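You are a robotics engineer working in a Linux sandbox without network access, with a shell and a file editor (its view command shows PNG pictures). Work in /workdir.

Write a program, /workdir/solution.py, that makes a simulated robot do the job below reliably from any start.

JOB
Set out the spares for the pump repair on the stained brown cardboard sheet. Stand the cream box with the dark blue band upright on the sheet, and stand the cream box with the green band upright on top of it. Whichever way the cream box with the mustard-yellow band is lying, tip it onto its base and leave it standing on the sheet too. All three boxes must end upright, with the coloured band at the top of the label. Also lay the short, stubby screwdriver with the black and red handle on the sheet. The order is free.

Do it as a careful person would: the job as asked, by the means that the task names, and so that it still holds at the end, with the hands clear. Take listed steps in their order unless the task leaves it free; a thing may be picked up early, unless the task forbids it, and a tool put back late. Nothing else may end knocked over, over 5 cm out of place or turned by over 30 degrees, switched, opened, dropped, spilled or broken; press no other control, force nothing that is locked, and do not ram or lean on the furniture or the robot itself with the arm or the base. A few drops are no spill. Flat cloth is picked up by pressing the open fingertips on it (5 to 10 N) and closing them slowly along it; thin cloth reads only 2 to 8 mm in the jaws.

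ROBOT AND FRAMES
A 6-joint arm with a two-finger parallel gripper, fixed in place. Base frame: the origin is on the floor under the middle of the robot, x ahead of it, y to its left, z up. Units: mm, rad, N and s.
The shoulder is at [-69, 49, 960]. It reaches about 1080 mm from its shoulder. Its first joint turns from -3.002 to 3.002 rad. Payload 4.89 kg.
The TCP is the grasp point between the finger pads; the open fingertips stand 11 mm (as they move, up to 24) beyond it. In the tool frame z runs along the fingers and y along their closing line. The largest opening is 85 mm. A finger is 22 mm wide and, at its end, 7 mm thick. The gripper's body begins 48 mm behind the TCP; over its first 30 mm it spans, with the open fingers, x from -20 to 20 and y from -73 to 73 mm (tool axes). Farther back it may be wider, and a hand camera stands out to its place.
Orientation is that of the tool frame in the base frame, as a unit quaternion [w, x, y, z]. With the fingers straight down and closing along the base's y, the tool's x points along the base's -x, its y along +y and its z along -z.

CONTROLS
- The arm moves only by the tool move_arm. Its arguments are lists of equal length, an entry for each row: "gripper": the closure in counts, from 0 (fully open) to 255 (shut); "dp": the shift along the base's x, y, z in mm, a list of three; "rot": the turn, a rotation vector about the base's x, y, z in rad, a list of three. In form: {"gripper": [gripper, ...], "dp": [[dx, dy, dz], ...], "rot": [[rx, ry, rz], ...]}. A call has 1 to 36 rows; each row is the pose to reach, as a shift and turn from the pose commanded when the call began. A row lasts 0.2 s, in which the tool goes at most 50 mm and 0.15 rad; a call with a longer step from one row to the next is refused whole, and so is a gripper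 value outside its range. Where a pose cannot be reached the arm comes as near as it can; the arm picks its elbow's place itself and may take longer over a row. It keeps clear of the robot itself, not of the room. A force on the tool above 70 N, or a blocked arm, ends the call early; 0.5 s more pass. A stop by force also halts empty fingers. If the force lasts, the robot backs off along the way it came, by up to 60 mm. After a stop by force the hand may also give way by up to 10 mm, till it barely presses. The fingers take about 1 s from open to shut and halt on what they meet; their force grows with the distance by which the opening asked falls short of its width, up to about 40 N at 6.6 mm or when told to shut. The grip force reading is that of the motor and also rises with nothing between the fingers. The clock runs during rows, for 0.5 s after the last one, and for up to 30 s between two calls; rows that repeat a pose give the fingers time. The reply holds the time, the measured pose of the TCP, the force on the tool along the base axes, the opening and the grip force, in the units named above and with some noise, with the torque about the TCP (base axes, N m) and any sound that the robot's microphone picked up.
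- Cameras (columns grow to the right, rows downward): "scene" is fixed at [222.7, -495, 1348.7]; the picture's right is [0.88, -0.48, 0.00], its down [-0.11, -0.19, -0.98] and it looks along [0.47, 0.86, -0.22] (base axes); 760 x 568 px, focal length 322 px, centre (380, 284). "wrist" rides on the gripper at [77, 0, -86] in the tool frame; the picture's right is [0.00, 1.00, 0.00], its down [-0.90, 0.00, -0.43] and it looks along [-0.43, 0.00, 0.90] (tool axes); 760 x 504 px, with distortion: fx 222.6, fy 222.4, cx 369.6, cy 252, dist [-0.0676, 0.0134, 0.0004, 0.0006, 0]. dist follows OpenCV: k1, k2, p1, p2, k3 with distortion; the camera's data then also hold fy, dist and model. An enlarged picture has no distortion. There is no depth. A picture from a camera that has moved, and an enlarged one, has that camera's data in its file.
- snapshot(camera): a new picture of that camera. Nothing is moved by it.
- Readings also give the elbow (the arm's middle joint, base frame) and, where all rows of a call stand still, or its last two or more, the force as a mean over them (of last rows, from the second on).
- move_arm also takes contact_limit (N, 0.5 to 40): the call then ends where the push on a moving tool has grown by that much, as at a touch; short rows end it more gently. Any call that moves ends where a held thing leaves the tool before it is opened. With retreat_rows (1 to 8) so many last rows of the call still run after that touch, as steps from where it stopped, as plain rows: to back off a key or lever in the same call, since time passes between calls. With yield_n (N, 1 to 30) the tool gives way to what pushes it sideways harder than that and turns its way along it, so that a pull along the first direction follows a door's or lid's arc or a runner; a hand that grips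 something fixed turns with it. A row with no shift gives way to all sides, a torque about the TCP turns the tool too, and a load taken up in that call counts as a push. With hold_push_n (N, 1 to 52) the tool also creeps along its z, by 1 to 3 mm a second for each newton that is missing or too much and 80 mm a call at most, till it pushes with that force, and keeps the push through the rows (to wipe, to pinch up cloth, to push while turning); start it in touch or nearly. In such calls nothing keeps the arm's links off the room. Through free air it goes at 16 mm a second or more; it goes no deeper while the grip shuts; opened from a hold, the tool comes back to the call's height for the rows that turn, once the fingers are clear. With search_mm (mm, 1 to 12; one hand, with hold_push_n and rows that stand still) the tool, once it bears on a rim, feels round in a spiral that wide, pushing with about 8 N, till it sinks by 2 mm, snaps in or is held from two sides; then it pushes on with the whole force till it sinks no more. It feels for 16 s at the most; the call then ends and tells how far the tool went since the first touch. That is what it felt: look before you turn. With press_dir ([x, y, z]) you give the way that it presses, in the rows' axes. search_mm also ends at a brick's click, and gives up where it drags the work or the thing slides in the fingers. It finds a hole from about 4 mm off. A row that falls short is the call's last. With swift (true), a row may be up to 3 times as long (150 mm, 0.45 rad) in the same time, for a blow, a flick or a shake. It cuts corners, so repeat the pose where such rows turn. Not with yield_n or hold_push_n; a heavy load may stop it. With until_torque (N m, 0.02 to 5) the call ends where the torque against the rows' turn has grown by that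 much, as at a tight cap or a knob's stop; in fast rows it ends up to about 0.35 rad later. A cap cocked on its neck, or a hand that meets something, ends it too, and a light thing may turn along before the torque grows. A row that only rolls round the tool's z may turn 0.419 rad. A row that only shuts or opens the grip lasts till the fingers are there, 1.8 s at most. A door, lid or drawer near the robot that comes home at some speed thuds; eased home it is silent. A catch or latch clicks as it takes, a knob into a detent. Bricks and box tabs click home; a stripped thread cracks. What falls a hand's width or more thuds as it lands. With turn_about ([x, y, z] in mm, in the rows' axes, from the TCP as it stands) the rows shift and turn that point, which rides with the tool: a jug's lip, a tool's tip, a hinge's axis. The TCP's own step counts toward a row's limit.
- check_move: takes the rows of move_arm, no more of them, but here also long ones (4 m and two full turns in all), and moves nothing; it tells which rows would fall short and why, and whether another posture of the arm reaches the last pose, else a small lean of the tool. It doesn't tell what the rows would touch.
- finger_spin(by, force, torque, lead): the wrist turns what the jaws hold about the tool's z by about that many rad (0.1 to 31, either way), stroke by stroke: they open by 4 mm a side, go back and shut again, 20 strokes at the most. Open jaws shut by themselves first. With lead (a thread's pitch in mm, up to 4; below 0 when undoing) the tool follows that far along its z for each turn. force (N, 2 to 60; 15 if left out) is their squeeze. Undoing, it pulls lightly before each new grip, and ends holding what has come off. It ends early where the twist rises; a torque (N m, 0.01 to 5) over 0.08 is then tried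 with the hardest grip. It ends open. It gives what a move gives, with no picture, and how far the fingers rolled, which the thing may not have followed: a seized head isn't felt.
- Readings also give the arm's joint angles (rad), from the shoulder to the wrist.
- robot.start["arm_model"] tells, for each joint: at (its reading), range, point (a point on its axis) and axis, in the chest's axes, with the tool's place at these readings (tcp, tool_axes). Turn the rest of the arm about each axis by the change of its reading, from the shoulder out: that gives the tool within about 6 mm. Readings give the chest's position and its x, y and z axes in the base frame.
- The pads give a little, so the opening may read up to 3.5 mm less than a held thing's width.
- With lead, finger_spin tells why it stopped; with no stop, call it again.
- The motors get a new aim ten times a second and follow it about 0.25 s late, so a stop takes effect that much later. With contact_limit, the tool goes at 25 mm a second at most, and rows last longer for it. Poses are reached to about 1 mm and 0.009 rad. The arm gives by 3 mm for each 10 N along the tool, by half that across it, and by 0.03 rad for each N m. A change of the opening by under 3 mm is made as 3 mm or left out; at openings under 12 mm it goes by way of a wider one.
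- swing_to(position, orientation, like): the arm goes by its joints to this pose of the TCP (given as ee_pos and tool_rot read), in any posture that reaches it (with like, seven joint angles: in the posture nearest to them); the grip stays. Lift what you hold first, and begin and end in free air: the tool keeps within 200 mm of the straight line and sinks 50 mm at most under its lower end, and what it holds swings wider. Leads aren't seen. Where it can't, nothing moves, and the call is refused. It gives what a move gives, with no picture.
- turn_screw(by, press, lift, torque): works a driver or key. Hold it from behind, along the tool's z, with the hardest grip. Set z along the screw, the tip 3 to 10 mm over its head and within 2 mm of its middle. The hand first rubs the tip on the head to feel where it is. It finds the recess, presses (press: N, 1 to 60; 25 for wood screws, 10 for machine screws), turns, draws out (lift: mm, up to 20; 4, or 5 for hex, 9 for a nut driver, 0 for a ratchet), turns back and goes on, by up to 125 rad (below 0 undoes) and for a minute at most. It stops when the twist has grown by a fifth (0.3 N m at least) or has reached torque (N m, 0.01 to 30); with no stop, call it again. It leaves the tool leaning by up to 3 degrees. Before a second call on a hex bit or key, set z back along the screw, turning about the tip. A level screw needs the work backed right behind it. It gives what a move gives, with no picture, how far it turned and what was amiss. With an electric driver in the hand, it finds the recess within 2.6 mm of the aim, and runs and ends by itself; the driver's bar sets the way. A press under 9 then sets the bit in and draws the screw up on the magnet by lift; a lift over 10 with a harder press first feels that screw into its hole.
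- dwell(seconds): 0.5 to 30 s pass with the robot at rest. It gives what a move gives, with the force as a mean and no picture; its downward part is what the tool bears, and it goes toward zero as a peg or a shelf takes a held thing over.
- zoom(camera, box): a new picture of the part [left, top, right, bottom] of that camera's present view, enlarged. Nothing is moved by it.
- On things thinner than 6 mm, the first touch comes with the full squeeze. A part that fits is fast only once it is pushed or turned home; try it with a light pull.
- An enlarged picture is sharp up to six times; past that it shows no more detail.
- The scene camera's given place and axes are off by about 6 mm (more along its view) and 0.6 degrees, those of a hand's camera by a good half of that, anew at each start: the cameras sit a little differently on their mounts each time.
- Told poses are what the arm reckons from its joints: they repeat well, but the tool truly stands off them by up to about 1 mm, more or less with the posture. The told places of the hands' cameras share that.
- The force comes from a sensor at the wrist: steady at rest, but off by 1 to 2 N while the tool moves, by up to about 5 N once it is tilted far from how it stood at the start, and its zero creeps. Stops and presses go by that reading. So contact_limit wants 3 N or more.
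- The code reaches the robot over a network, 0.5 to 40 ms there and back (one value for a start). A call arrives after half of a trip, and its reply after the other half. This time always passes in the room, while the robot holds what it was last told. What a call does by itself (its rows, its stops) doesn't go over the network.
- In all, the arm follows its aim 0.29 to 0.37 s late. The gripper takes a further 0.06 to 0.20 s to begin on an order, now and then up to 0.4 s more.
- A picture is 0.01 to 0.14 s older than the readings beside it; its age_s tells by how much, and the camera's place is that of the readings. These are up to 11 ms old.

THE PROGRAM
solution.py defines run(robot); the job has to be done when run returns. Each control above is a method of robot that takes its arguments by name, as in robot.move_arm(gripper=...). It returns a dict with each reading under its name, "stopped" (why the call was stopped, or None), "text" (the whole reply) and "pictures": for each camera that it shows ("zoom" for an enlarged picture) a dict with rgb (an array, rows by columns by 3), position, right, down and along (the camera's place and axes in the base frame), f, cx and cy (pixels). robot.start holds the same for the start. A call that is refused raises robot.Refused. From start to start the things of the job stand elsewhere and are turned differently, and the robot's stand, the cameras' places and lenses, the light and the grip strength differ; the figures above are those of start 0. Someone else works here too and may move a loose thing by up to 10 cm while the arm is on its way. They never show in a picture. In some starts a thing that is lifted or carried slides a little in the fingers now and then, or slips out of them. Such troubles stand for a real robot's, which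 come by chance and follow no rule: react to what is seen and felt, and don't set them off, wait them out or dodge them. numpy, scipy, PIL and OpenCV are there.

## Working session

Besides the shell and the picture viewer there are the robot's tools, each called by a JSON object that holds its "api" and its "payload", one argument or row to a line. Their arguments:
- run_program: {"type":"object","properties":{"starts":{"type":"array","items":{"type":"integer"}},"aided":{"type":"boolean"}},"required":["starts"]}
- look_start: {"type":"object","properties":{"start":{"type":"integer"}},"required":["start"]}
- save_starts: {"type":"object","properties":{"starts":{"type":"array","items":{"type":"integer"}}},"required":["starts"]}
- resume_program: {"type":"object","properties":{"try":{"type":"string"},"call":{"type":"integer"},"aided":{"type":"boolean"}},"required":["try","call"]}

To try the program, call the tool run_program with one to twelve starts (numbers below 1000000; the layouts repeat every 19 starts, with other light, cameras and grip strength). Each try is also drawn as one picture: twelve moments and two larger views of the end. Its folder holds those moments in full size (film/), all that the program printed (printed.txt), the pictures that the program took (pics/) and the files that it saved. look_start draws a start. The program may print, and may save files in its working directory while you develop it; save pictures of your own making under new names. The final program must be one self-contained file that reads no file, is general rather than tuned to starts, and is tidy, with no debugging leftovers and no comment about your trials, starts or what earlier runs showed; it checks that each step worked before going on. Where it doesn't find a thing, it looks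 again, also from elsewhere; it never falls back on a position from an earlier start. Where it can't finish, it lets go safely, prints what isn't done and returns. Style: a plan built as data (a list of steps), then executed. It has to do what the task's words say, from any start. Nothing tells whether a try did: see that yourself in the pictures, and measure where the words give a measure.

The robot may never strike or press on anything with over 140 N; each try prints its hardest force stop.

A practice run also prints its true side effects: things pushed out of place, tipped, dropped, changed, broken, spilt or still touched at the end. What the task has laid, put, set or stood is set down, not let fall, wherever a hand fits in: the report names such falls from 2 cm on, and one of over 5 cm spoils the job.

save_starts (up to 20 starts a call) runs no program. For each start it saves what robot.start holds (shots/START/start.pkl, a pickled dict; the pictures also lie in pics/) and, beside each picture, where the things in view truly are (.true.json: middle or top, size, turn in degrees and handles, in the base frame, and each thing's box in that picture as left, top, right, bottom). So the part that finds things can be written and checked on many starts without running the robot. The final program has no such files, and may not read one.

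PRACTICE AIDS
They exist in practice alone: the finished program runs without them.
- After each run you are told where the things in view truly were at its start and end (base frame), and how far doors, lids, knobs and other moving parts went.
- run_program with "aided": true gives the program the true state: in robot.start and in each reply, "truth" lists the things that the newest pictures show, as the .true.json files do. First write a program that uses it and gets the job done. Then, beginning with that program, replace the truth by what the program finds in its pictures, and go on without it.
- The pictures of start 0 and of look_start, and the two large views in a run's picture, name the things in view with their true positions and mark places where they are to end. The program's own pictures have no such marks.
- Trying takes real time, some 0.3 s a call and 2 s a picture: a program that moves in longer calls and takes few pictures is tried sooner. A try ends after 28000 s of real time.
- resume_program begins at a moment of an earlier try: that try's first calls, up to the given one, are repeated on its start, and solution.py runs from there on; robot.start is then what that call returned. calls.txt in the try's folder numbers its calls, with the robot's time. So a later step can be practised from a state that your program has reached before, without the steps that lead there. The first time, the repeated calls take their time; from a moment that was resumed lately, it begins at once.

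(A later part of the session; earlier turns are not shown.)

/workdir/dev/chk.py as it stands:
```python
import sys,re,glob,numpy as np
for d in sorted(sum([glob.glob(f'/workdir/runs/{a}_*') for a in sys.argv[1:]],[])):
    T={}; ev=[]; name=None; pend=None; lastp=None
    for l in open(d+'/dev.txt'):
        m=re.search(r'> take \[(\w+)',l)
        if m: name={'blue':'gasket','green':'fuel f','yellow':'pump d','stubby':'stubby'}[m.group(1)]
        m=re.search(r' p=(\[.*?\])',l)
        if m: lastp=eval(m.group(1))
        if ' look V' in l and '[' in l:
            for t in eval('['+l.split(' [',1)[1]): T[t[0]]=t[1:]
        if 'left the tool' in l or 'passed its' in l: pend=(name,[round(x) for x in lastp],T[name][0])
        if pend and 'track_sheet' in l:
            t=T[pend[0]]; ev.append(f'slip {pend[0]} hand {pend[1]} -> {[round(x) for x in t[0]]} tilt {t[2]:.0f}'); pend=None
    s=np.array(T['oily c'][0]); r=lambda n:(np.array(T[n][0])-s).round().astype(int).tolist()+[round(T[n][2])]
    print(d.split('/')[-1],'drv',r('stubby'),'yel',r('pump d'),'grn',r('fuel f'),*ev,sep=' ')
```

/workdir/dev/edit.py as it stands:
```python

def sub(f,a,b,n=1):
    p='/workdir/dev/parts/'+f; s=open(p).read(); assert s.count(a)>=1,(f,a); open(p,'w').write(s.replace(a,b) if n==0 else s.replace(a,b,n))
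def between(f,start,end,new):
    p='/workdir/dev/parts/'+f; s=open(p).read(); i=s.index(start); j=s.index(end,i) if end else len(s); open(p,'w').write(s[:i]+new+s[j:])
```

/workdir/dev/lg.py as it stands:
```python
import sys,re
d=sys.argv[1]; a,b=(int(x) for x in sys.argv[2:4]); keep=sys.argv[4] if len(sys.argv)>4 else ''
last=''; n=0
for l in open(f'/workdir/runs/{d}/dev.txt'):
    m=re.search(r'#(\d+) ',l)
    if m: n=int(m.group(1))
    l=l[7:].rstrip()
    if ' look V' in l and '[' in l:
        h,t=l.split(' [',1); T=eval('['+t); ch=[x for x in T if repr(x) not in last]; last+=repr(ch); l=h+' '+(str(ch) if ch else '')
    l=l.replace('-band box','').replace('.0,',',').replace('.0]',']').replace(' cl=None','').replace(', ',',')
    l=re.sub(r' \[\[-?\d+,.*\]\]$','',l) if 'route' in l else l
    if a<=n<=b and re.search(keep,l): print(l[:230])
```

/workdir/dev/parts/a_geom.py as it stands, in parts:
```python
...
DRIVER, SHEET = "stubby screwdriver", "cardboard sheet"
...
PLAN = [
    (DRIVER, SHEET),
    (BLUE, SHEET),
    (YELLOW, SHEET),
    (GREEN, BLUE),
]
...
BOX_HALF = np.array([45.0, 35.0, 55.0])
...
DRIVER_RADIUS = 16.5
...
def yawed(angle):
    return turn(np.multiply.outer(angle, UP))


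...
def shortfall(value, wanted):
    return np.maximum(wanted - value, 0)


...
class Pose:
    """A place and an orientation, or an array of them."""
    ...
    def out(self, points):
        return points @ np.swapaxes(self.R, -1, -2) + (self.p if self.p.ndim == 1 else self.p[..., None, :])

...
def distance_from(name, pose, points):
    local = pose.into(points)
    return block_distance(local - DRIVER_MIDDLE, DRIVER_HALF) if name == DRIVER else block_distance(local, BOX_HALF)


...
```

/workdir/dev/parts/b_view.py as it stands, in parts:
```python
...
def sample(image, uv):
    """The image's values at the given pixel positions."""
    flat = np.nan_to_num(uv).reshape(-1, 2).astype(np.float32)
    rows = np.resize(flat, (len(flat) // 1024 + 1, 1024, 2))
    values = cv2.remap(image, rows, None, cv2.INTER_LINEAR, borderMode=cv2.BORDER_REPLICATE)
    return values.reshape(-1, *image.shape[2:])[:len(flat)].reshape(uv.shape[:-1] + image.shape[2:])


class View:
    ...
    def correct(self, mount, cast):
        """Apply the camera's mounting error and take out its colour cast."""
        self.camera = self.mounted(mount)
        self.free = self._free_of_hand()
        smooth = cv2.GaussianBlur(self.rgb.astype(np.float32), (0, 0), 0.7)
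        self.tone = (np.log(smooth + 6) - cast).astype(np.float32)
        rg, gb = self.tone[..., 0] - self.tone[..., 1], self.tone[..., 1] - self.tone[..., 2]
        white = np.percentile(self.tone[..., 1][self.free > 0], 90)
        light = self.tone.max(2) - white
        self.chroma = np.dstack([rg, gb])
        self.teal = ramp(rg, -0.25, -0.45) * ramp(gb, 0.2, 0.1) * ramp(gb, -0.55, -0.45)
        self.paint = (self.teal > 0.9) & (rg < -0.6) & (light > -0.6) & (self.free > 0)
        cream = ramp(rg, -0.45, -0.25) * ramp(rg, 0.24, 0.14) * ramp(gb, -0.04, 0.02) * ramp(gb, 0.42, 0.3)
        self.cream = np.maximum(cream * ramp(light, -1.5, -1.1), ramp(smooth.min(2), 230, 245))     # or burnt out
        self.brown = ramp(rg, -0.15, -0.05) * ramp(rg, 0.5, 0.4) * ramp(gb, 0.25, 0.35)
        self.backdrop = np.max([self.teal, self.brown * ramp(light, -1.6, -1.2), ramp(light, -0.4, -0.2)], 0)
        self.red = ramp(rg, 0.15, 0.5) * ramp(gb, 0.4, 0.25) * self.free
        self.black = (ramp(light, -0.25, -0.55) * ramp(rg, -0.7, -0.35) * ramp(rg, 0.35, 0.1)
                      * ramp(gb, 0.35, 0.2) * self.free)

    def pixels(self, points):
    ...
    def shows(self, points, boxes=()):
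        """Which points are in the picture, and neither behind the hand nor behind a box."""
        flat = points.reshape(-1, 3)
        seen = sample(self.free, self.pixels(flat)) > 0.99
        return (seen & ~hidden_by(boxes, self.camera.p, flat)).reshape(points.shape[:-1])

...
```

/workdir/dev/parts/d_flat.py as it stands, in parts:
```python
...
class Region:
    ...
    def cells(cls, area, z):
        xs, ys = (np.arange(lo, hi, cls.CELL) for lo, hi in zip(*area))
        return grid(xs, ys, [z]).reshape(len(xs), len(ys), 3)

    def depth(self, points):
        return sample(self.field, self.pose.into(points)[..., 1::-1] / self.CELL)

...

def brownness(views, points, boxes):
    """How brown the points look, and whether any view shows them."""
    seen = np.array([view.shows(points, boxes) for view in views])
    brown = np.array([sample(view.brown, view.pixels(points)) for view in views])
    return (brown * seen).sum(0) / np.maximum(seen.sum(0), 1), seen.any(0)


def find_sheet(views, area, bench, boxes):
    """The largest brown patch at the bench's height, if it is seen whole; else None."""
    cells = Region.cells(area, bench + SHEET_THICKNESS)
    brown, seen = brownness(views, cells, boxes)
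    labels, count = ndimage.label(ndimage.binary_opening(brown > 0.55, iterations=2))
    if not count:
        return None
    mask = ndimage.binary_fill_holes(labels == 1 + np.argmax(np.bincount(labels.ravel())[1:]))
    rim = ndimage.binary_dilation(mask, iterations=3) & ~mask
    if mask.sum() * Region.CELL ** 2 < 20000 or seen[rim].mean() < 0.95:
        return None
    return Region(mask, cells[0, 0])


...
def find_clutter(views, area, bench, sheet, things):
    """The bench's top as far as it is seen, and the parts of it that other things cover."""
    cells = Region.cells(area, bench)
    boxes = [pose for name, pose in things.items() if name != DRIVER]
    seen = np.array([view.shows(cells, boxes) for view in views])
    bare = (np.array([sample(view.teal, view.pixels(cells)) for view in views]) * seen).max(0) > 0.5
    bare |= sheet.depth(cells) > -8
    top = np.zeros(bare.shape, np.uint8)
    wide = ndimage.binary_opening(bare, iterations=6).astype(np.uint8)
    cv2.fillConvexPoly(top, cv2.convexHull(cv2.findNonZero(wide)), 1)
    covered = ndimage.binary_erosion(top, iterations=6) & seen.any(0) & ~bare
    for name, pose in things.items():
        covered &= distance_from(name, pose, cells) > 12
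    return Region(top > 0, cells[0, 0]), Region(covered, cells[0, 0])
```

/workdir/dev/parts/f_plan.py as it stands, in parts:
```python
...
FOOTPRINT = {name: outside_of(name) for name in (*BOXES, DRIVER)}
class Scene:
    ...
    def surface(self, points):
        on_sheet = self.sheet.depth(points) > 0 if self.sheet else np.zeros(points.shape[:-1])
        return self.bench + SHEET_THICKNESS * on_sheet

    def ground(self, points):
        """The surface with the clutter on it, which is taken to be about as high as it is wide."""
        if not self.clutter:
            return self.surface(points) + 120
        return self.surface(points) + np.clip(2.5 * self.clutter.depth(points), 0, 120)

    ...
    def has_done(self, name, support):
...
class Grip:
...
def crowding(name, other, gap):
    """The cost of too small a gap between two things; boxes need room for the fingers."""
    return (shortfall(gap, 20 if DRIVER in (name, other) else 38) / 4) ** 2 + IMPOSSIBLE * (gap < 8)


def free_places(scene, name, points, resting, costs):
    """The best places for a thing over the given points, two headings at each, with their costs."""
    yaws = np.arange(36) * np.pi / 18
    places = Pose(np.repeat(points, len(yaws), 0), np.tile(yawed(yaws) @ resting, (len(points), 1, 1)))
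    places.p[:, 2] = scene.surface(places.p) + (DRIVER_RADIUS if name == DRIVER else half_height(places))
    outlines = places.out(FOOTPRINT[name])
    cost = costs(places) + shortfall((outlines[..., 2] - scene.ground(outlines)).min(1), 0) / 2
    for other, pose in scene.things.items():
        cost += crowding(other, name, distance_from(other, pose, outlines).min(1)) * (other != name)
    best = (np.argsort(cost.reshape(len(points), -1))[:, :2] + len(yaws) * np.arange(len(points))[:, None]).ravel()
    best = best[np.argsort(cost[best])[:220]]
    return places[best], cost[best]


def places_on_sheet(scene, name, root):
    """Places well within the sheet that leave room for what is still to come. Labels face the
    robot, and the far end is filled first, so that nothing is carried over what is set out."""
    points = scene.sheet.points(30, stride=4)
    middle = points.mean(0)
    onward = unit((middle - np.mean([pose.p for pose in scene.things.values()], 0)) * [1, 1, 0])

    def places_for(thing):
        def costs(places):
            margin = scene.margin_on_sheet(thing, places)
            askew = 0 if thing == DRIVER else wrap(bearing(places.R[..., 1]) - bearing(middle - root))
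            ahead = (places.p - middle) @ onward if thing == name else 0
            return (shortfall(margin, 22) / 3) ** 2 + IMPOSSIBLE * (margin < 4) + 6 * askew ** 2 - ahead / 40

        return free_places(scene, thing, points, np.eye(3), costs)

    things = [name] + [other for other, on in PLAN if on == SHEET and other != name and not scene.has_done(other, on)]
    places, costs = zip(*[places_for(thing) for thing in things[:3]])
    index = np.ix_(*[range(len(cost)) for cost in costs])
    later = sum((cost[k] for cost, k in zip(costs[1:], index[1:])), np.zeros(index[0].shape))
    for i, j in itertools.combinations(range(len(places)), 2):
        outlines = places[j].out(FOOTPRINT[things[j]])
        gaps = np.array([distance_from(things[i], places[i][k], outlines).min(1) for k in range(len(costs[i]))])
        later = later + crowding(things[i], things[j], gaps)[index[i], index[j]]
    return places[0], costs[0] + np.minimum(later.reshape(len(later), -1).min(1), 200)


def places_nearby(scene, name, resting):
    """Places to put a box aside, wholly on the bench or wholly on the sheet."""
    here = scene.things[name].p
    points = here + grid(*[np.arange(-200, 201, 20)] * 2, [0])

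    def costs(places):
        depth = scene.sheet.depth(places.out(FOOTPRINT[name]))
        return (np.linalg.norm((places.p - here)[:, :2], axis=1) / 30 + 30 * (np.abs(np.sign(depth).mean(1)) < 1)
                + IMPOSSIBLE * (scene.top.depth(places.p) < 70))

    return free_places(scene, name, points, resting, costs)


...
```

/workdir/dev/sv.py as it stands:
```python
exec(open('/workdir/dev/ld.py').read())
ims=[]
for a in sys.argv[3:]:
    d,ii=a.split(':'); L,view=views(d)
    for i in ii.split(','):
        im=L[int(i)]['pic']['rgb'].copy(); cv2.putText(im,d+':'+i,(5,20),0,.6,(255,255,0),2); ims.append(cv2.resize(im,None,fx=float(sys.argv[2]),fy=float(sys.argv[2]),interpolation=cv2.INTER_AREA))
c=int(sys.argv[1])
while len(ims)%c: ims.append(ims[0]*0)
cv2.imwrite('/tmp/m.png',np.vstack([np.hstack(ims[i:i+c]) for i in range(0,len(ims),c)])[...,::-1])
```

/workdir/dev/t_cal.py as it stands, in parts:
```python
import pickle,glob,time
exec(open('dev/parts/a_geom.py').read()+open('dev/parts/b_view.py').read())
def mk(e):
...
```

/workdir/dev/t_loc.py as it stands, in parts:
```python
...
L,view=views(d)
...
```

{"api": "run_program", "payload": {
  "starts": [26,27,28,29,30,31,32,33,34,35,36,37],
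  "aided": true
}}

```text
start 26: the program did not end by itself; ended at 38 s after 14 calls; force stops 0; side effects: none; picture: runs/019_start26/film.png
truly, at the start (base frame, mm): gasket set box middle [379.0, 611.0, 925.0], turned -45.0 degrees; oily cardboard sheet middle [645.0, 212.0, 764.0], turned -45.0 degrees; fuel filter box middle [368.0, 622.0, 815.0], turned -45.0 degrees; pump diaphragm box middle [450.0, 540.0, 805.0], turned -47.0 degrees; stubby screwdriver middle [827.0, 445.0, 776.0], turned -173.0 degrees
truly, at the end (base frame, mm): gasket set box middle [379.0, 611.0, 925.0], turned -45.0 degrees; oily cardboard sheet middle [645.0, 212.0, 764.0], turned -45.0 degrees; fuel filter box middle [368.0, 622.0, 815.0], turned -45.0 degrees; pump diaphragm box middle [450.0, 540.0, 805.0], turned -47.0 degrees; stubby screwdriver middle [827.0, 445.0, 776.0], turned -173.0 degrees; oily pump rocker arm middle [1030.0, 428.0, 831.0], turned to -0.0 degrees (shut 0.0, open 13.0); oily pump priming lever middle [1034.0, 454.0, 784.0], turned to -0.0 degrees (shut 0.0, open 16.0); fuel lift pump middle [1062.0, 406.0, 799.0], turned -124.0 degrees; purple rag middle [933.0, 622.0, 768.0], its own corners [[998.0, 623.0, 760.0], [926.0, 660.0, 760.0], [878.0, 611.0, 763.0], [946.0, 561.0, 760.0]], 43% lying open; steel cleaning wire middle [933.0, 275.0, 761.0], turned -2.0 degrees; green screwdriver middle [752.0, 704.0, 769.0], turned -45.0 degrees; oily pump cover middle [1113.0, 372.0, 808.0], turned -124.0 degrees
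truly, parts that move: oily pump rocker arm turns from 0 (shut) to 13 (open) degrees: -0 at the start, -0 to -0 on the way, -0 at the end; oily pump priming lever turns from 0 (shut) to 16 (open) degrees: -0 at the start, -0 to -0 on the way, -0 at the end

start 27: the program ran to its end; ended at 224 s after 114 calls; force stops 0; side effects: none; picture: runs/019_start27/film.png
truly, at the start (base frame, mm): gasket set box middle [449.0, 611.0, 925.0], turned -45.0 degrees; oily cardboard sheet middle [716.0, 212.0, 764.0], turned -45.0 degrees; fuel filter box middle [438.0, 622.0, 815.0], turned -45.0 degrees; pump diaphragm box middle [521.0, 540.0, 805.0], turned -47.0 degrees; stubby screwdriver middle [875.0, 471.0, 776.0], turned 144.0 degrees
truly, at the end (base frame, mm): gasket set box middle [710.0, 162.0, 821.0], turned -90.0 degrees; oily cardboard sheet middle [716.0, 212.0, 764.0], turned -45.0 degrees; fuel filter box middle [709.0, 162.0, 931.0], turned -89.0 degrees; pump diaphragm box middle [677.0, 307.0, 820.0], turned -62.0 degrees; stubby screwdriver middle [618.0, 223.0, 782.0], turned 119.0 degrees
truly, parts that move: oily pump rocker arm turns from 0 (shut) to 13 (open) degrees: -0 at the start, -0 to -0 on the way, -0 at the end; oily pump priming lever turns from 0 (shut) to 16 (open) degrees: -0 at the start, -0 to -0 on the way, -0 at the end
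All the spares are set out.

start 28: the program ran to its end; ended at 280 s after 142 calls; force stops 0; side effects: none; picture: runs/019_start28/film.png
truly, at the start (base frame, mm): gasket set box middle [344.0, 717.0, 925.0], turned -45.0 degrees; oily cardboard sheet middle [610.0, 318.0, 764.0], turned -45.0 degrees; fuel filter box middle [332.0, 728.0, 815.0], turned -45.0 degrees; pump diaphragm box middle [415.0, 646.0, 805.0], turned -47.0 degrees; stubby screwdriver middle [564.0, 702.0, 776.0], turned 15.0 degrees
truly, at the end (base frame, mm): gasket set box middle [590.0, 251.0, 821.0], turned -60.0 degrees; oily cardboard sheet middle [610.0, 318.0, 764.0], turned -45.0 degrees; fuel filter box middle [590.0, 251.0, 931.0], turned -60.0 degrees; pump diaphragm box middle [518.0, 364.0, 820.0], turned -60.0 degrees
truly, parts that move: oily pump rocker arm turns from 0 (shut) to 13 (open) degrees: -0 at the start, -0 to -0 on the way, -0 at the end; oily pump priming lever turns from 0 (shut) to 16 (open) degrees: -0 at the start, -0 to -0 on the way, -0 at the end
Looking again: the arm stopped short: stopped in row 12: the held thing left the tool; the commanded pose is now the measured one.
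Looking again: the arm stopped short: stopped in row 4: the held thing left the tool; the commanded pose is now the measured one.
All the spares are set out.

start 29: the program ran to its end; ended at 231 s after 116 calls; force stops 0; side effects: none; picture: runs/019_start29/film.png
truly, at the start (base frame, mm): gasket set box middle [414.0, 717.0, 925.0], turned -45.0 degrees; oily cardboard sheet middle [681.0, 318.0, 764.0], turned -45.0 degrees; fuel filter box middle [403.0, 728.0, 815.0], turned -45.0 degrees; pump diaphragm box middle [485.0, 646.0, 805.0], turned -47.0 degrees; stubby screwdriver middle [656.0, 593.0, 776.0], turned -64.0 degrees
truly, at the end (base frame, mm): gasket set box middle [660.0, 240.0, 821.0], turned -50.0 degrees; oily cardboard sheet middle [681.0, 318.0, 764.0], turned -45.0 degrees; fuel filter box middle [658.0, 242.0, 931.0], turned -51.0 degrees; pump diaphragm box middle [590.0, 353.0, 820.0], turned -60.0 degrees
truly, parts that move: oily pump rocker arm turns from 0 (shut) to 13 (open) degrees: -0 at the start, -0 to -0 on the way, -0 at the end; oily pump priming lever turns from 0 (shut) to 16 (open) degrees: -0 at the start, -0 to -0 on the way, -0 at the end
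All the spares are set out.

start 30: the program ran to its end; ended at 222 s after 116 calls; force stops 0; side effects: none; picture: runs/019_start30/film.png
truly, at the start (base frame, mm): gasket set box middle [308.0, 682.0, 925.0], turned -45.0 degrees; oily cardboard sheet middle [575.0, 282.0, 764.0], turned -45.0 degrees; fuel filter box middle [297.0, 693.0, 815.0], turned -45.0 degrees; pump diaphragm box middle [379.0, 611.0, 805.0], turned -47.0 degrees; stubby screwdriver middle [567.0, 610.0, 776.0], turned 66.0 degrees
truly, at the end (base frame, mm): gasket set box middle [549.0, 220.0, 821.0], turned -50.0 degrees; oily cardboard sheet middle [575.0, 282.0, 764.0], turned -45.0 degrees; fuel filter box middle [547.0, 222.0, 931.0], turned -49.0 degrees; pump diaphragm box middle [478.0, 332.0, 820.0], turned -50.0 degrees; stubby screwdriver middle [577.0, 322.0, 782.0], turned 120.0 degrees; steel cleaning wire middle [862.0, 346.0, 761.0], turned -2.0 degrees; oily pump rocker arm middle [960.0, 499.0, 831.0], turned to -0.0 degrees (shut 0.0, open 13.0); fuel lift pump middle [992.0, 477.0, 799.0], turned -124.0 degrees; oily pump priming lever middle [964.0, 525.0, 784.0], turned to -0.0 degrees (shut 0.0, open 16.0)
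truly, parts that move: oily pump rocker arm turns from 0 (shut) to 13 (open) degrees: -0 at the start, -0 to -0 on the way, -0 at the end; oily pump priming lever turns from 0 (shut) to 16 (open) degrees: -0 at the start, -0 to -0 on the way, -0 at the end
All the spares are set out.

start 31: the program ran to its end; ended at 215 s after 112 calls; force stops 0; side effects: none; picture: runs/019_start31/film.png
truly, at the start (base frame, mm): gasket set box middle [379.0, 682.0, 925.0], turned -45.0 degrees; oily cardboard sheet middle [645.0, 282.0, 764.0], turned -45.0 degrees; fuel filter box middle [367.0, 693.0, 815.0], turned -45.0 degrees; pump diaphragm box middle [450.0, 611.0, 805.0], turned -47.0 degrees; stubby screwdriver middle [720.0, 691.0, 776.0], turned 169.0 degrees
truly, at the end (base frame, mm): gasket set box middle [620.0, 222.0, 821.0], turned -60.0 degrees; oily cardboard sheet middle [646.0, 283.0, 764.0], turned -45.0 degrees; fuel filter box middle [620.0, 221.0, 931.0], turned -61.0 degrees; pump diaphragm box middle [558.0, 332.0, 820.0], turned -61.0 degrees
truly, parts that move: oily pump rocker arm turns from 0 (shut) to 13 (open) degrees: -0 at the start, -0 to -0 on the way, -0 at the end; oily pump priming lever turns from 0 (shut) to 16 (open) degrees: -0 at the start, -0 to -0 on the way, -0 at the end
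All the spares are set out.

start 32: the program ran to its end; ended at 206 s after 104 calls; force stops 0; side effects: none; picture: runs/019_start32/film.png
truly, at the start (base frame, mm): gasket set box middle [343.0, 576.0, 925.0], turned -45.0 degrees; oily cardboard sheet middle [610.0, 176.0, 764.0], turned -45.0 degrees; fuel filter box middle [332.0, 587.0, 815.0], turned -45.0 degrees; pump diaphragm box middle [415.0, 505.0, 805.0], turned -47.0 degrees; stubby screwdriver middle [663.0, 451.0, 776.0], turned -150.0 degrees
truly, at the end (base frame, mm): gasket set box middle [589.0, 112.0, 821.0], turned -60.0 degrees; oily cardboard sheet middle [610.0, 177.0, 764.0], turned -45.0 degrees; fuel filter box middle [590.0, 113.0, 931.0], turned -60.0 degrees; pump diaphragm box middle [519.0, 222.0, 820.0], turned -60.0 degrees; stubby screwdriver middle [606.0, 233.0, 782.0], turned 122.0 degrees
truly, parts that move: oily pump rocker arm turns from 0 (shut) to 13 (open) degrees: -0 at the start, -0 to -0 on the way, -0 at the end; oily pump priming lever turns from 0 (shut) to 16 (open) degrees: -0 at the start, -0 to -0 on the way, -0 at the end
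All the spares are set out.

start 33: the program ran to its end; ended at 208 s after 106 calls; force stops 0; side effects: none; picture: runs/019_start33/film.png
truly, at the start (base frame, mm): gasket set box middle [379.0, 540.0, 925.0], turned -45.0 degrees; oily cardboard sheet middle [645.0, 141.0, 764.0], turned -45.0 degrees; fuel filter box middle [367.0, 552.0, 815.0], turned -45.0 degrees; pump diaphragm box middle [450.0, 470.0, 805.0], turned -47.0 degrees; stubby screwdriver middle [631.0, 538.0, 776.0], turned -14.0 degrees
truly, at the end (base frame, mm): gasket set box middle [643.0, 76.0, 822.0], turned -90.0 degrees; oily cardboard sheet middle [646.0, 141.0, 764.0], turned -45.0 degrees; fuel filter box middle [644.0, 76.0, 932.0], turned -90.0 degrees; pump diaphragm box middle [616.0, 220.0, 820.0], turned -70.0 degrees; stubby screwdriver middle [566.0, 144.0, 782.0], turned 108.0 degrees
truly, parts that move: oily pump rocker arm turns from 0 (shut) to 13 (open) degrees: -0 at the start, -0 to -0 on the way, -0 at the end
All the spares are set out.

start 34: the program ran to its end; ended at 280 s after 138 calls; force stops 0; side effects: none; picture: runs/019_start34/film.png
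truly, at the start (base frame, mm): gasket set box middle [343.0, 576.0, 925.0], turned -45.0 degrees; oily cardboard sheet middle [610.0, 176.0, 764.0], turned -45.0 degrees; fuel filter box middle [332.0, 587.0, 815.0], turned -45.0 degrees; pump diaphragm box middle [415.0, 505.0, 805.0], turned -47.0 degrees; stubby screwdriver middle [652.0, 501.0, 776.0], turned 122.0 degrees
truly, at the end (base frame, mm): gasket set box middle [601.0, 111.0, 821.0], turned -80.0 degrees; oily cardboard sheet middle [610.0, 176.0, 764.0], turned -45.0 degrees; fuel filter box middle [601.0, 111.0, 931.0], turned -80.0 degrees; pump diaphragm box middle [517.0, 229.0, 820.0], turned -61.0 degrees; stubby screwdriver middle [609.0, 225.0, 782.0], turned 118.0 degrees
truly, parts that move: oily pump rocker arm turns from 0 (shut) to 13 (open) degrees: -0 at the start, -0 to -0 on the way, -0 at the end; oily pump priming lever turns from 0 (shut) to 16 (open) degrees: -0 at the start, -0 to -0 on the way, -0 at the end
Looking again: the arm stopped short: stopped in row 8: the held thing left the tool; the commanded pose is now the measured one.
Looking again: the fingers met something beside the yellow-band box.
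All the spares are set out.

start 35: the program ran to its end; ended at 218 s after 112 calls; force stops 0; side effects: none; picture: runs/019_start35/film.png
truly, at the start (base frame, mm): gasket set box middle [414.0, 576.0, 925.0], turned -45.0 degrees; oily cardboard sheet middle [681.0, 176.0, 764.0], turned -45.0 degrees; fuel filter box middle [403.0, 587.0, 815.0], turned -45.0 degrees; pump diaphragm box middle [485.0, 505.0, 805.0], turned -47.0 degrees; stubby screwdriver middle [708.0, 453.0, 776.0], turned 62.0 degrees
truly, at the end (base frame, mm): gasket set box middle [660.0, 111.0, 821.0], turned -60.0 degrees; oily cardboard sheet middle [681.0, 176.0, 764.0], turned -45.0 degrees; fuel filter box middle [660.0, 110.0, 931.0], turned -60.0 degrees; pump diaphragm box middle [588.0, 223.0, 820.0], turned -60.0 degrees; stubby screwdriver middle [688.0, 221.0, 782.0], turned 120.0 degrees
truly, parts that move: oily pump rocker arm turns from 0 (shut) to 13 (open) degrees: -0 at the start, -0 to -0 on the way, -0 at the end; oily pump priming lever turns from 0 (shut) to 16 (open) degrees: -0 at the start, -0 to -0 on the way, -0 at the end
All the spares are set out.

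start 36: the program ran to its end; ended at 216 s after 113 calls; force stops 0; side effects: none; picture: runs/019_start36/film.png
truly, at the start (base frame, mm): gasket set box middle [308.0, 611.0, 925.0], turned -45.0 degrees; oily cardboard sheet middle [575.0, 212.0, 764.0], turned -45.0 degrees; fuel filter box middle [297.0, 622.0, 815.0], turned -45.0 degrees; pump diaphragm box middle [379.0, 540.0, 805.0], turned -47.0 degrees; stubby screwdriver middle [637.0, 637.0, 776.0], turned 157.0 degrees
truly, at the end (base frame, mm): gasket set box middle [570.0, 151.0, 821.0], turned -90.0 degrees; oily cardboard sheet middle [575.0, 212.0, 764.0], turned -45.0 degrees; fuel filter box middle [570.0, 151.0, 931.0], turned -90.0 degrees; pump diaphragm box middle [538.0, 293.0, 820.0], turned -60.0 degrees; stubby screwdriver middle [477.0, 224.0, 782.0], turned 120.0 degrees
truly, parts that move: oily pump rocker arm turns from 0 (shut) to 13 (open) degrees: -0 at the start, -0 to -0 on the way, -0 at the end; oily pump priming lever turns from 0 (shut) to 16 (open) degrees: -0 at the start, -0 to -0 on the way, -0 at the end
All the spares are set out.

start 37: the program ran to its end; ended at 217 s after 112 calls; force stops 0; side effects: none; picture: runs/019_start37/film.png
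truly, at the start (base frame, mm): gasket set box middle [414.0, 576.0, 925.0], turned -45.0 degrees; oily cardboard sheet middle [681.0, 176.0, 764.0], turned -45.0 degrees; fuel filter box middle [403.0, 587.0, 815.0], turned -45.0 degrees; pump diaphragm box middle [485.0, 505.0, 805.0], turned -47.0 degrees; stubby screwdriver middle [881.0, 491.0, 776.0], turned -25.0 degrees
truly, at the end (base frame, mm): gasket set box middle [671.0, 122.0, 821.0], turned -90.0 degrees; oily cardboard sheet middle [681.0, 176.0, 764.0], turned -45.0 degrees; fuel filter box middle [671.0, 121.0, 931.0], turned -90.0 degrees; pump diaphragm box middle [650.0, 263.0, 820.0], turned -60.0 degrees; stubby screwdriver middle [586.0, 182.0, 782.0], turned 123.0 degrees
truly, parts that move: oily pump rocker arm turns from 0 (shut) to 13 (open) degrees: -0 at the start, -0 to -0 on the way, -0 at the end; oily pump priming lever turns from 0 (shut) to 16 (open) degrees: -0 at the start, -0 to -0 on the way, -0 at the end
All the spares are set out.
```

```bash
cd /workdir; ls -la runs/019_start26; cat runs/019_start26/printed.txt; cat runs/019_start26/calls.txt | cut -c1-150; cut -c1-260 runs/019_start26/dev.txt; python dev/chk.py 019 2>&1 | tail -12; free -m
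```

```text
total 1236
drwxr-xr-x  4 agent agent    4096 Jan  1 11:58 .
drwxr-xr-x 66 agent agent    4096 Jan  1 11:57 ..
-rw-r--r--  1 agent agent     253 Jan  1  1970 calls.txt
-rw-r--r--  1 agent agent    4709 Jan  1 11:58 dev.txt
drwxr-xr-x  2 agent agent    4096 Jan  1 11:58 film
-rw-r--r--  1 agent agent 1157801 Jan  1  1970 film.png
drwxr-xr-x  2 agent agent    4096 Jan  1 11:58 pics
-rw-r--r--  1 agent agent       0 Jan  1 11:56 printed.txt
-rw-r--r--  1 agent agent   77488 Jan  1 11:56 solution.py
1 4.2 s move_arm
2 4.2 s snapshot
3 6.6 s move_arm
4 6.6 s snapshot
5 10.1 s move_arm
6 10.1 s snapshot
7 17.8 s move_arm
8 17.8 s snapshot
9 20.5 s move_arm
10 20.5 s snapshot
11 24.1 s move_arm
12 24.1 s snapshot
13 38.2 s move_arm
14 38.2 s snapshot
   0.2  = route to ([167.8, 598.3, 1220.5] x[-0.18, -0.97, -0.15] z[0.03, 0.15, -0.99]) reach -1 gap 450 height 328..363 [[0, -43, 15, -230, -107], [-1, -5, 7, -71, -18]]
   0.2    #1 t=4.2 rows=17 cl=None p=[167.8, 598.3, 1220.6] F=[-0.3, -0.4, 0.0] w=85.1/0.1 q7=-0.232 
   0.3    #2 look V0 [('gasket', [379.0, 611.0, 925.0], -45.0, 0), ('oily c', [645.0, 212.0, 764.0], -45.0, 1), ('fuel f', [368.0, 622.0, 815.0], -45.0, 0), ('pump d', [450.0, 540.0, 805.0], -47.0, 90), ('stubby', [827.0, 445.0, 776.0], -173.0, 0)]
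   0.4  = route to ([339.8, 539.7, 1220.5] x[-0.46, -0.88, -0.15] z[0.07, 0.13, -0.99]) reach 60 gap 450 height 328..328 [[0, 0, 0, 0, 0], [0, 0, 0, 0, 0]]
   0.4    #3 t=6.6 rows=8 cl=None p=[340.1, 539.8, 1220.9] F=[-0.9, 0.0, -0.4] w=85.1/0.0 q7=-0.236 
   0.4    #4 look V1 [('gasket', [379.0, 611.0, 925.0], -45.0, 0), ('oily c', [645.0, 212.0, 764.0], -45.0, 1), ('fuel f', [368.0, 622.0, 815.0], -45.0, 0), ('pump d', [450.0, 540.0, 805.0], -47.0, 90), ('stubby', [827.0, 445.0, 776.0], -173.0, 0)]
   0.9  = calibrate [763.49, [1.553, 4.864, 2.482, -0.001, -0.001, -0.005]]
   1.5  = route to ([486.8, 432.9, 1223.9] x[-0.69, -0.7, -0.15] z[0.11, 0.11, -0.99]) reach 60 gap 450 height 325..328 [[0, 0, 0, 0, 0], [0, 0, 0, 0, 0]]
   1.5    #5 t=10.1 rows=8 cl=None p=[486.5, 432.3, 1224.0] F=[-0.6, 0.2, 0.0] w=85.1/0.1 q7=-0.239 
   1.6    #6 look V2 [('gasket', [379.0, 611.0, 925.0], -45.0, 0), ('oily c', [645.0, 212.0, 764.0], -45.0, 1), ('fuel f', [368.0, 622.0, 815.0], -45.0, 0), ('pump d', [450.0, 540.0, 805.0], -47.0, 90), ('stubby', [827.0, 445.0, 776.0], -173.0, 0)]
   2.3  = calibrate [763.02, [1.171, 4.245, 2.133, -0.002, -0.001, -0.005]]
   6.7  = find_boxes [V?, V0, V1, V2] [([451.0, 540.0, 809.0], 0.96), ([379.0, 610.0, 928.0], 0.95), ([368.0, 622.0, 818.0], 0.89)]
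   7.2  = route to ([539.0, 315.4, 1165.2] x[-0.81, -0.54, -0.23] z[0.19, 0.13, -0.97]) reach 35 gap 255 height 265..329 [[0, 0, 0, 0, 0], [0, 0, 0, 0, 0]]
   7.2    #7 t=17.8 rows=7 cl=None p=[539.1, 315.8, 1164.6] F=[-0.8, 0.1, -0.5] w=85.1/0.1 q7=-0.248 
   7.2    #8 look V3 [('gasket', [379.0, 611.0, 925.0], -45.0, 0), ('oily c', [645.0, 212.0, 764.0], -45.0, 1), ('fuel f', [368.0, 622.0, 815.0], -45.0, 0), ('pump d', [450.0, 540.0, 805.0], -47.0, 90), ('stubby', [827.0, 445.0, 776.0], -173.0, 0)]
   7.7  = route to ([608.4, 150.9, 1098.6] x[-0.77, -0.51, -0.38] z[0.32, 0.21, -0.92]) reach 23 gap 289 height 198..264 [[0, 0, 0, 0, 0], [0, 0, 0, 0, 0]]
   7.7    #9 t=20.5 rows=8 cl=None p=[608.1, 150.6, 1098.8] F=[-1.0, 0.4, -0.7] w=85.1/0.0 q7=-0.62 
   7.8    #10 look V4 [('gasket', [379.0, 611.0, 925.0], -45.0, 0), ('oily c', [645.0, 212.0, 764.0], -45.0, 1), ('fuel f', [368.0, 622.0, 815.0], -45.0, 0), ('pump d', [450.0, 540.0, 805.0], -47.0, 90), ('stubby', [827.0, 445.0, 776.0], -173.0, 0)]
   8.2  = route to ([390.2, 427.4, 1027.7] x[-0.67, -0.44, -0.59] z[0.49, 0.32, -0.81]) reach 8 gap 90 height 131..197 [[24, -18, 4, -187, -9], [4, 12, -2, -51, -98]]
   8.2    #11 t=24.1 rows=12 cl=None p=[390.2, 427.7, 1028.0] F=[-0.9, 0.8, -1.0] w=85.1/0.0 q7=0.094 
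   8.3    #12 look V5 [('gasket', [379.0, 611.0, 925.0], -45.0, 0), ('oily c', [645.0, 212.0, 764.0], -45.0, 1), ('fuel f', [368.0, 622.0, 815.0], -45.0, 0), ('pump d', [450.0, 540.0, 805.0], -47.0, 90), ('stubby', [827.0, 445.0, 776.0], -173.0, 0)]
   9.7  = calibrate [759.65, [1.366, 3.272, 4.34, -0.001, -0.001, -0.005]]
  12.7 > survey [[V1, V2, V3, V4, V5]]
  17.1  = find_boxes [V1, V2, V3, V4, V5] [([451.0, 540.0, 804.0], 0.97), ([379.0, 611.0, 924.0], 0.96), ([369.0, 622.0, 814.0], 0.85)]
  17.2  = name_boxes [{yellow-band box: ([451.1, 540.3, 804.5] x[-0.0, 0.0, -1.0] z[0.68, -0.73, -0.0]), blue-band box: ([379.3, 611.2, 924.2] x[0.71, -0.7, -0.0] z[0.0, -0.0, 1.0]), green-band box: ([368.6, 622.4, 814.0] x[0.71, -0.71, 0.0] z[-0.0, -0.0, 1.0]
  18.4  = driver_sightings [[0.67, ([853.2, 447.1, 778.7] x[-0.99, -0.12, 0.0] z[0.0, 0.0, 1.0])]]
  18.9  = route to ([854.2, 447.6, 1026.9] x[-0.83, -0.47, -0.31] z[0.27, 0.15, -0.95]) reach 21 gap 90 height 130..135 [[5, 0, 1, -1, 0], [9, 0, 0, 4, 57]]
  18.9    #13 t=38.2 rows=14 cl=None p=[854.0, 447.4, 1026.4] F=[-0.8, 0.2, -0.3] w=85.1/0.1 q7=-0.161 
  18.9    #14 look V6 [('gasket', [379.0, 611.0, 925.0], -45.0, 0), ('oily c', [645.0, 212.0, 764.0], -45.0, 1), ('fuel f', [368.0, 622.0, 815.0], -45.0, 0), ('pump d', [450.0, 540.0, 805.0], -47.0, 90), ('stubby', [827.0, 445.0, 776.0], -173.0, 0)]
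  19.1  = driver_sightings [[0.97, ([852.2, 447.6, 778.7] x[-0.99, -0.12, 0.0] z[0.0, 0.0, 1.0])]]
  19.2  = track_sheet ([-0.0, 0.1, 0.0] x[1.0, -0.0, 0.0] z[0.0, 0.0, 1.0])
  20.5 > advance [stubby screwdriver, cardboard sheet]
019_start26 drv [182, 233, 12, 0] yel [-195, 328, 41, 90] grn [-277, 410, 51, 0]
019_start27 drv [-98, 11, 18, 1] yel [-39, 95, 56, 1] grn [-7, -50, 167, 1]
019_start28 drv [7, 47, 18, 22] yel [-92, 46, 56, 1] grn [-20, -67, 167, 1] slip stubby hand [584, 508, 831] -> [594, 580, 776] tilt 22 slip fuel f hand [333, 728, 887] -> [332, 728, 815] tilt 0
019_start29 drv [-3, 33, 18, 1] yel [-91, 35, 56, 1] grn [-23, -76, 167, 1]
019_start30 drv [2, 40, 18, 1] yel [-97, 50, 56, 1] grn [-28, -60, 167, 1]
019_start31 drv [2, 49, 18, 1] yel [-88, 49, 56, 1] grn [-26, -62, 167, 1]
019_start32 drv [-4, 56, 18, 1] yel [-91, 45, 56, 1] grn [-20, -64, 167, 1]
019_start33 drv [-80, 3, 18, 1] yel [-30, 79, 56, 1] grn [-2, -65, 168, 1]
019_start34 drv [-1, 49, 18, 22] yel [-93, 53, 56, 1] grn [-9, -65, 167, 1] slip stubby hand [643, 343, 827] -> [643, 443, 776] tilt 22
019_start35 drv [7, 45, 18, 1] yel [-93, 47, 56, 1] grn [-21, -66, 167, 1]
019_start36 drv [-98, 12, 18, 1] yel [-37, 81, 56, 1] grn [-5, -61, 167, 1]
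019_start37 drv [-95, 6, 18, 1] yel [-31, 87, 56, 1] grn [-10, -55, 167, 1]
               total        used        free      shared  buff/cache   available
Mem:            3984         372        3084          13         754        3612
Swap:              0           0           0
```

```bash
cd /workdir; python - <<'E'
exec(open('/workdir/dev/edit.py').read())
between('d_flat.py','def brownness(','def find_sheet','''def mosaic(views, colour, cells, boxes, blend=np.mean):
    """One of the views' colour maps laid over a grid of points, and where any view shows them."""
    values, seen = np.zeros(cells.shape[:2], np.float32), np.zeros(cells.shape[:2], bool)
    for strip in np.array_split(np.arange(len(cells)), len(cells) // 50 + 1):
        layers = np.ma.array([sample(getattr(view, colour), view.pixels(cells[strip])) for view in views],
                             mask=[~view.shows(cells[strip], boxes) for view in views])
        values[strip], seen[strip] = blend(layers, axis=0).filled(0), layers.count(0) > 0
    return values, seen


''')
sub('d_flat.py','brownness(views, cells, boxes)','mosaic(views, "brown", cells, boxes)',0)
between('d_flat.py','''    seen = np.array([view.shows(cells, boxes) for view in views])
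    bare =''','    top = np.zeros','''    teal, seen = mosaic(views, "teal", cells, boxes, np.max)
    bare = (teal > 0.5) | (sheet.depth(cells) > -8)
''')
sub('d_flat.py','& seen.any(0) & ~bare','& seen & ~bare')
sub('d_flat.py','''        covered &= distance_from(name, pose, cells) > 12''','''        covered[covered] = distance_from(name, pose, cells[covered]) > 12''')
sub('b_view.py','light = self.tone.max(2) - white','light = self.tone.max(2) - float(white)')
between('f_plan.py','def free_places(','def places_on_sheet','''def free_places(scene, name, points, resting, costs):
    """The best places for a thing over the given points, two headings at each, with their costs."""
    turns = yawed(np.arange(36) * np.pi / 18) @ resting
    lift = DRIVER_RADIUS if name == DRIVER else np.abs(resting[2]) @ BOX_HALF
    points = np.c_[points[:, :2], scene.surface(points) + lift]

    def cost_of(R):
        places = Pose(points, np.tile(R, (len(points), 1, 1)))
        outlines = places.out(FOOTPRINT[name])
        return (costs(places) + shortfall((outlines[..., 2] - scene.ground(outlines)).min(1), 0) / 2
                + sum(crowding(other, name, distance_from(other, pose, outlines).min(1))
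                      for other, pose in scene.things.items() if other != name))

    cost = np.column_stack([cost_of(R) for R in turns])
    point, yaw = np.repeat(np.arange(len(points)), 2), np.argsort(cost)[:, :2].ravel()
    best = np.argsort(cost[point, yaw])[:220]
    return Pose(points[point[best]], turns[yaw[best]]), cost[point, yaw][best]


''')
between('f_plan.py','    things = [name] + [other for other, on in PLAN','def places_nearby','''    def crowdings(i, j):
        outlines = places[j].out(FOOTPRINT[things[j]])
        gaps = [distance_from(things[i], places[i][k], outlines).min(1) for k in range(len(costs[i]))]
        return crowding(things[i], things[j], np.array(gaps))

    things = [name] + [other for other, on in PLAN if on == SHEET and other != name and not scene.has_done(other, on)]
    places, costs = zip(*[places_for(thing) for thing in things])
    with_each = [costs[j] + crowdings(0, j) for j in range(1, len(things))]
    if len(with_each) == 2:
        between = crowdings(1, 2)
        later = np.array([(first[:, None] + between + second).min() for first, second in zip(*with_each)])
    else:
        later = sum(cost.min(1) for cost in with_each)
    return places[0], costs[0] + np.minimum(later, 200)


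''')
E
python dev/t_mem.py; python dev/lg.py 019_start27 0 20 choose_grip;  python dev/lg.py 019_start34 60 90 | grep -B14 -A12 -m1 'free_hand' | cut -c1-200
```

```text
load peak +49 MB, now 49, rss max 144, 0.0 s
views peak +128 MB, now 123, rss max 238, 0.4 s
calibrate peak +7 MB, now 123, rss max 324, 1.4 s
sheet peak +60 MB, now 145, rss max 324, 0.7 s
boxes peak +68 MB, now 145, rss max 343, 9.5 s
driver peak +3 MB, now 145, rss max 343, 2.9 s
track peak +5 MB, now 145, rss max 343, 0.2 s
clutter peak +57 MB, now 168, rss max 343, 1.9 s
places peak +3 MB, now 168, rss max 343, 1.2 s
[631.         199.         781.96997044] 1.2340580064939617
nearby peak +4 MB, now 168, rss max 343, 0.3 s
 = choose_grip [([2,2.4,13.1] x[0.99,-0.03,-0.15] z[-0.15,-0.18,-0.97]),([630.1,200,782] x[-0.5,0.87,0] z[0,0,1])]
   #79 look V31 
 = find_boxes [V29,V30,V31] [([331,586,815],0.96),([413,504,806],0.96),([599,111,823],0.94)]
 = name_boxes [{green: ([331,585.9,815.3] x[0.71,-0.71,-0] z[-0,-0,1]),yellow: ([413.2,503.9,805.9] x[-0,0,-1] z[0.68,-0.74,-0]),blue: ([599.4,110.6,823.1] x[0.18,-0.98,0] z[-0,0,1])},[]]
 = driver_sightings [[0.97,([622.4,200.5,780.1] x[-0.55,0.83,0] z[0,0,1])]]
 = track_sheet ([0,0,0] x[1,0,0] z[0,0,1])
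> advance [yellow,cardboard sheet]
> take [yellow,[<220 poses>,<arr>]]
 = choose_grip [([-35.9,0,35.9] x[-0.71,0,-0.71] z[0.71,0,-0.71]),([520,220.2,821.1] x[0.5,-0.87,0] z[0,0,1])]
 = route to ([473.4,438.5,895] x[-0.48,0.52,0.71] z[-0.48,0.52,-0.71]) reach 21 gap 45 height 120..251
   #80 t=174.7 rows=19 p=[474.5,439.1,895.3] F=[0.2,1.5,-0.1] w=85.2/0.1 q7=0.99
   #81 look V32 
 = locate yellow [1.3,-0.3,-0.2] -0.003 score 0.97
   #82 t=175.9 rows=2 p=[464.6,447.9,880.6] F=[0.5,1.7,-0.2] w=85.2/0.1 q7=1.023
   #83 t=177.8 rows=11 cl=5 p=[453.8,460.6,864.8] F=[0.1,2.7,2.5] w=85.2/0.4 q7=1.056 ['stopped in row 7: the force on the tool changed by as much as was aske']
> free_hand []
> let_go []
   #84 t=179.7 rows=6 p=[489.6,421,917.7] F=[0.5,1.8,-0.6] w=85.2/0.0 q7=0.956
> survey []
 = route to ([383.1,419,1033.8] x[-0.83,-0.32,-0.45] z[0.42,0.16,-0.89]) reach 20 gap 77 height 134..259
   #85 t=184.9 rows=19 p=[383.4,419.1,1033.9] F=[-0.4,0,-0.5] w=85.2/0.1 q7=0.335
   #86 look V33 [('pump d',[392,448,805],121,90)]
 = route to ([526.2,294,1162.6] x[-0.84,-0.53,-0.15] z[0.13,0.08,-0.99]) reach 12 gap 166 height 259..385
   #87 t=188.1 rows=9 p=[526.1,294.1,1162.3] F=[-0.5,0,-0.3] w=85.2/0.0 q7=-0.26
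   #88 look V34 
 = route to ([589.7,123,1098.8] x[-0.69,-0.66,-0.31] z[0.22,0.21,-0.95]) reach 19 gap 210 height 320..384
   #89 t=191.1 rows=8 p=[590,122.7,1098.7] F=[-0.5,-0.1,-0.2] w=85.2/0.0 q7=-0.867
   #90 look V35 
```

```bash
cd /workdir; python dev/lg.py 019_start32 86 100 | cut -c1-190; python dev/lg.py 019_start36 94 110 'look|locate'| cut -c1-190; python dev/sv.py 3 0.66 019_start32:35,36,37 019_start36:37,38,39
```

```text
   #86 look V34 
   #87 t=175.1 rows=3 p=[331.5,587.1,850.7] F=[-0.3,-0.8,1.4] w=69.3/9.5 q7=-1.429
   #88 t=176.6 rows=4 p=[331.3,586.9,888.8] F=[0.3,-0.2,-2.2] w=69.3/9.3 q7=-1.429
   #89 look V35 [('fuel f',[332,586,853],-45,0)]
 = held [-0.8,0.2,37.6] was [0,0,35] turned [0.001,-0,0] score 0.97 box at [330.4,587.1,851.2]
> set_down [blue,([0,0,110] x[1,0,-0] z[-0,0,1])]
> carry [blue,([0,0,110] x[1,0,-0] z[-0,0,1])]
 = route to ([590,111.7,1006] x[0.49,-0.87,0] z[-0,-0,-1]) reach 57 gap 36 height 32..148
   #90 t=183.4 rows=23 p=[618.1,236.6,1003.6] F=[0.3,-0.1,-2] w=69.3/9.1 q7=-1.902
   #91 look V36 [('fuel f',[618,236,968],-61,0)]
 = held [-0.7,0.7,38.3] was [-0.8,0.2,37.6] turned [0.001,0.005,-0.001] score 0.98 box at [617.1,236.8,965.3]
 = locate blue [-0.2,0.1,0.7] 0.007 score 0.92
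 = route to ([590.3,112,1006.7] x[0.49,-0.87,-0] z[-0,0,-1]) reach 57 gap 37 height 145..148
   #92 t=187.2 rows=8 p=[589.9,112.7,1006.4] F=[0.4,0.2,-1.7] w=69.3/9.3 q7=-2.121
   #93 look V37 [('fuel f',[590,112,971],-61,0)]
 = held [-0.3,0.6,35.8] was [-0.7,0.7,38.3] turned [0.001,-0.009,-0] score 0.98 box at [589.2,112.6,970.6]
 = locate blue [-0.5,0,0.1] 0.006 score 0.97
   #94 t=188.2 rows=1 p=[588.9,112.3,998.8] F=[0.3,-0.3,-1.6] w=69.3/9.1 q7=-2.129
   #95 t=191.5 rows=15 cl=4 p=[589.3,113.1,966.9] F=[0.3,-0.2,-1.6] w=69.3/9.1 q7=-2.128 ['stopped in row 13: the force on the tool changed by as much as was ask']
   #96 look V38 [('fuel f',[590,113,931],-60,1)]
 = held [-0.1,0.6,36.5] was [-0.3,0.6,35.8] turned [0.001,0.012,0] score 0.77 box at [588.7,112.8,930.5]
> let_go []
   #97 t=193.3 rows=3 p=[589.3,113.1,967.1] F=[0.4,-0.3,0] w=84.9/0.0 q7=-2.128
   #98 t=195.2 rows=6 p=[588.7,113.2,1041.7] F=[0.3,-0.4,-0.6] w=84.9/0.0 q7=-2.128
> survey []
 = route to ([597.7,29,1098.2] x[-0.7,-0.65,-0.31] z[0.22,0.21,-0.95]) reach 21 gap 47 height 265..320
   #99 t=199.8 rows=16 p=[598.3,28.5,1098.3] F=[0.5,0.8,-0.4] w=84.9/0.1 q7=-1.049
   #100 look V39 
 = route to ([579.1,187.9,1162] x[-0.93,-0.34,-0.15] z[0.14,0.05,-0.99]) reach 20 gap 101 height 320..385
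   #98 look V35 [('fuel f',[298,623,853],-45,0)]
   #100 look V36 [('fuel f',[456,209,971],-69,0)]
 = locate blue [0.1,0.3,0.4] -0.004 score 0.99
   #102 look V37 [('fuel f',[570,150,974],-90,1)]
 = locate blue [-0.1,-0.2,-0] 0.006 score 1.00
   #105 look V38 [('gasket',[570,151,821],-90,1),('fuel f',[571,151,931],-90,0)]
   #109 look V39 [('fuel f',[570,151,931],-90,1)]
```

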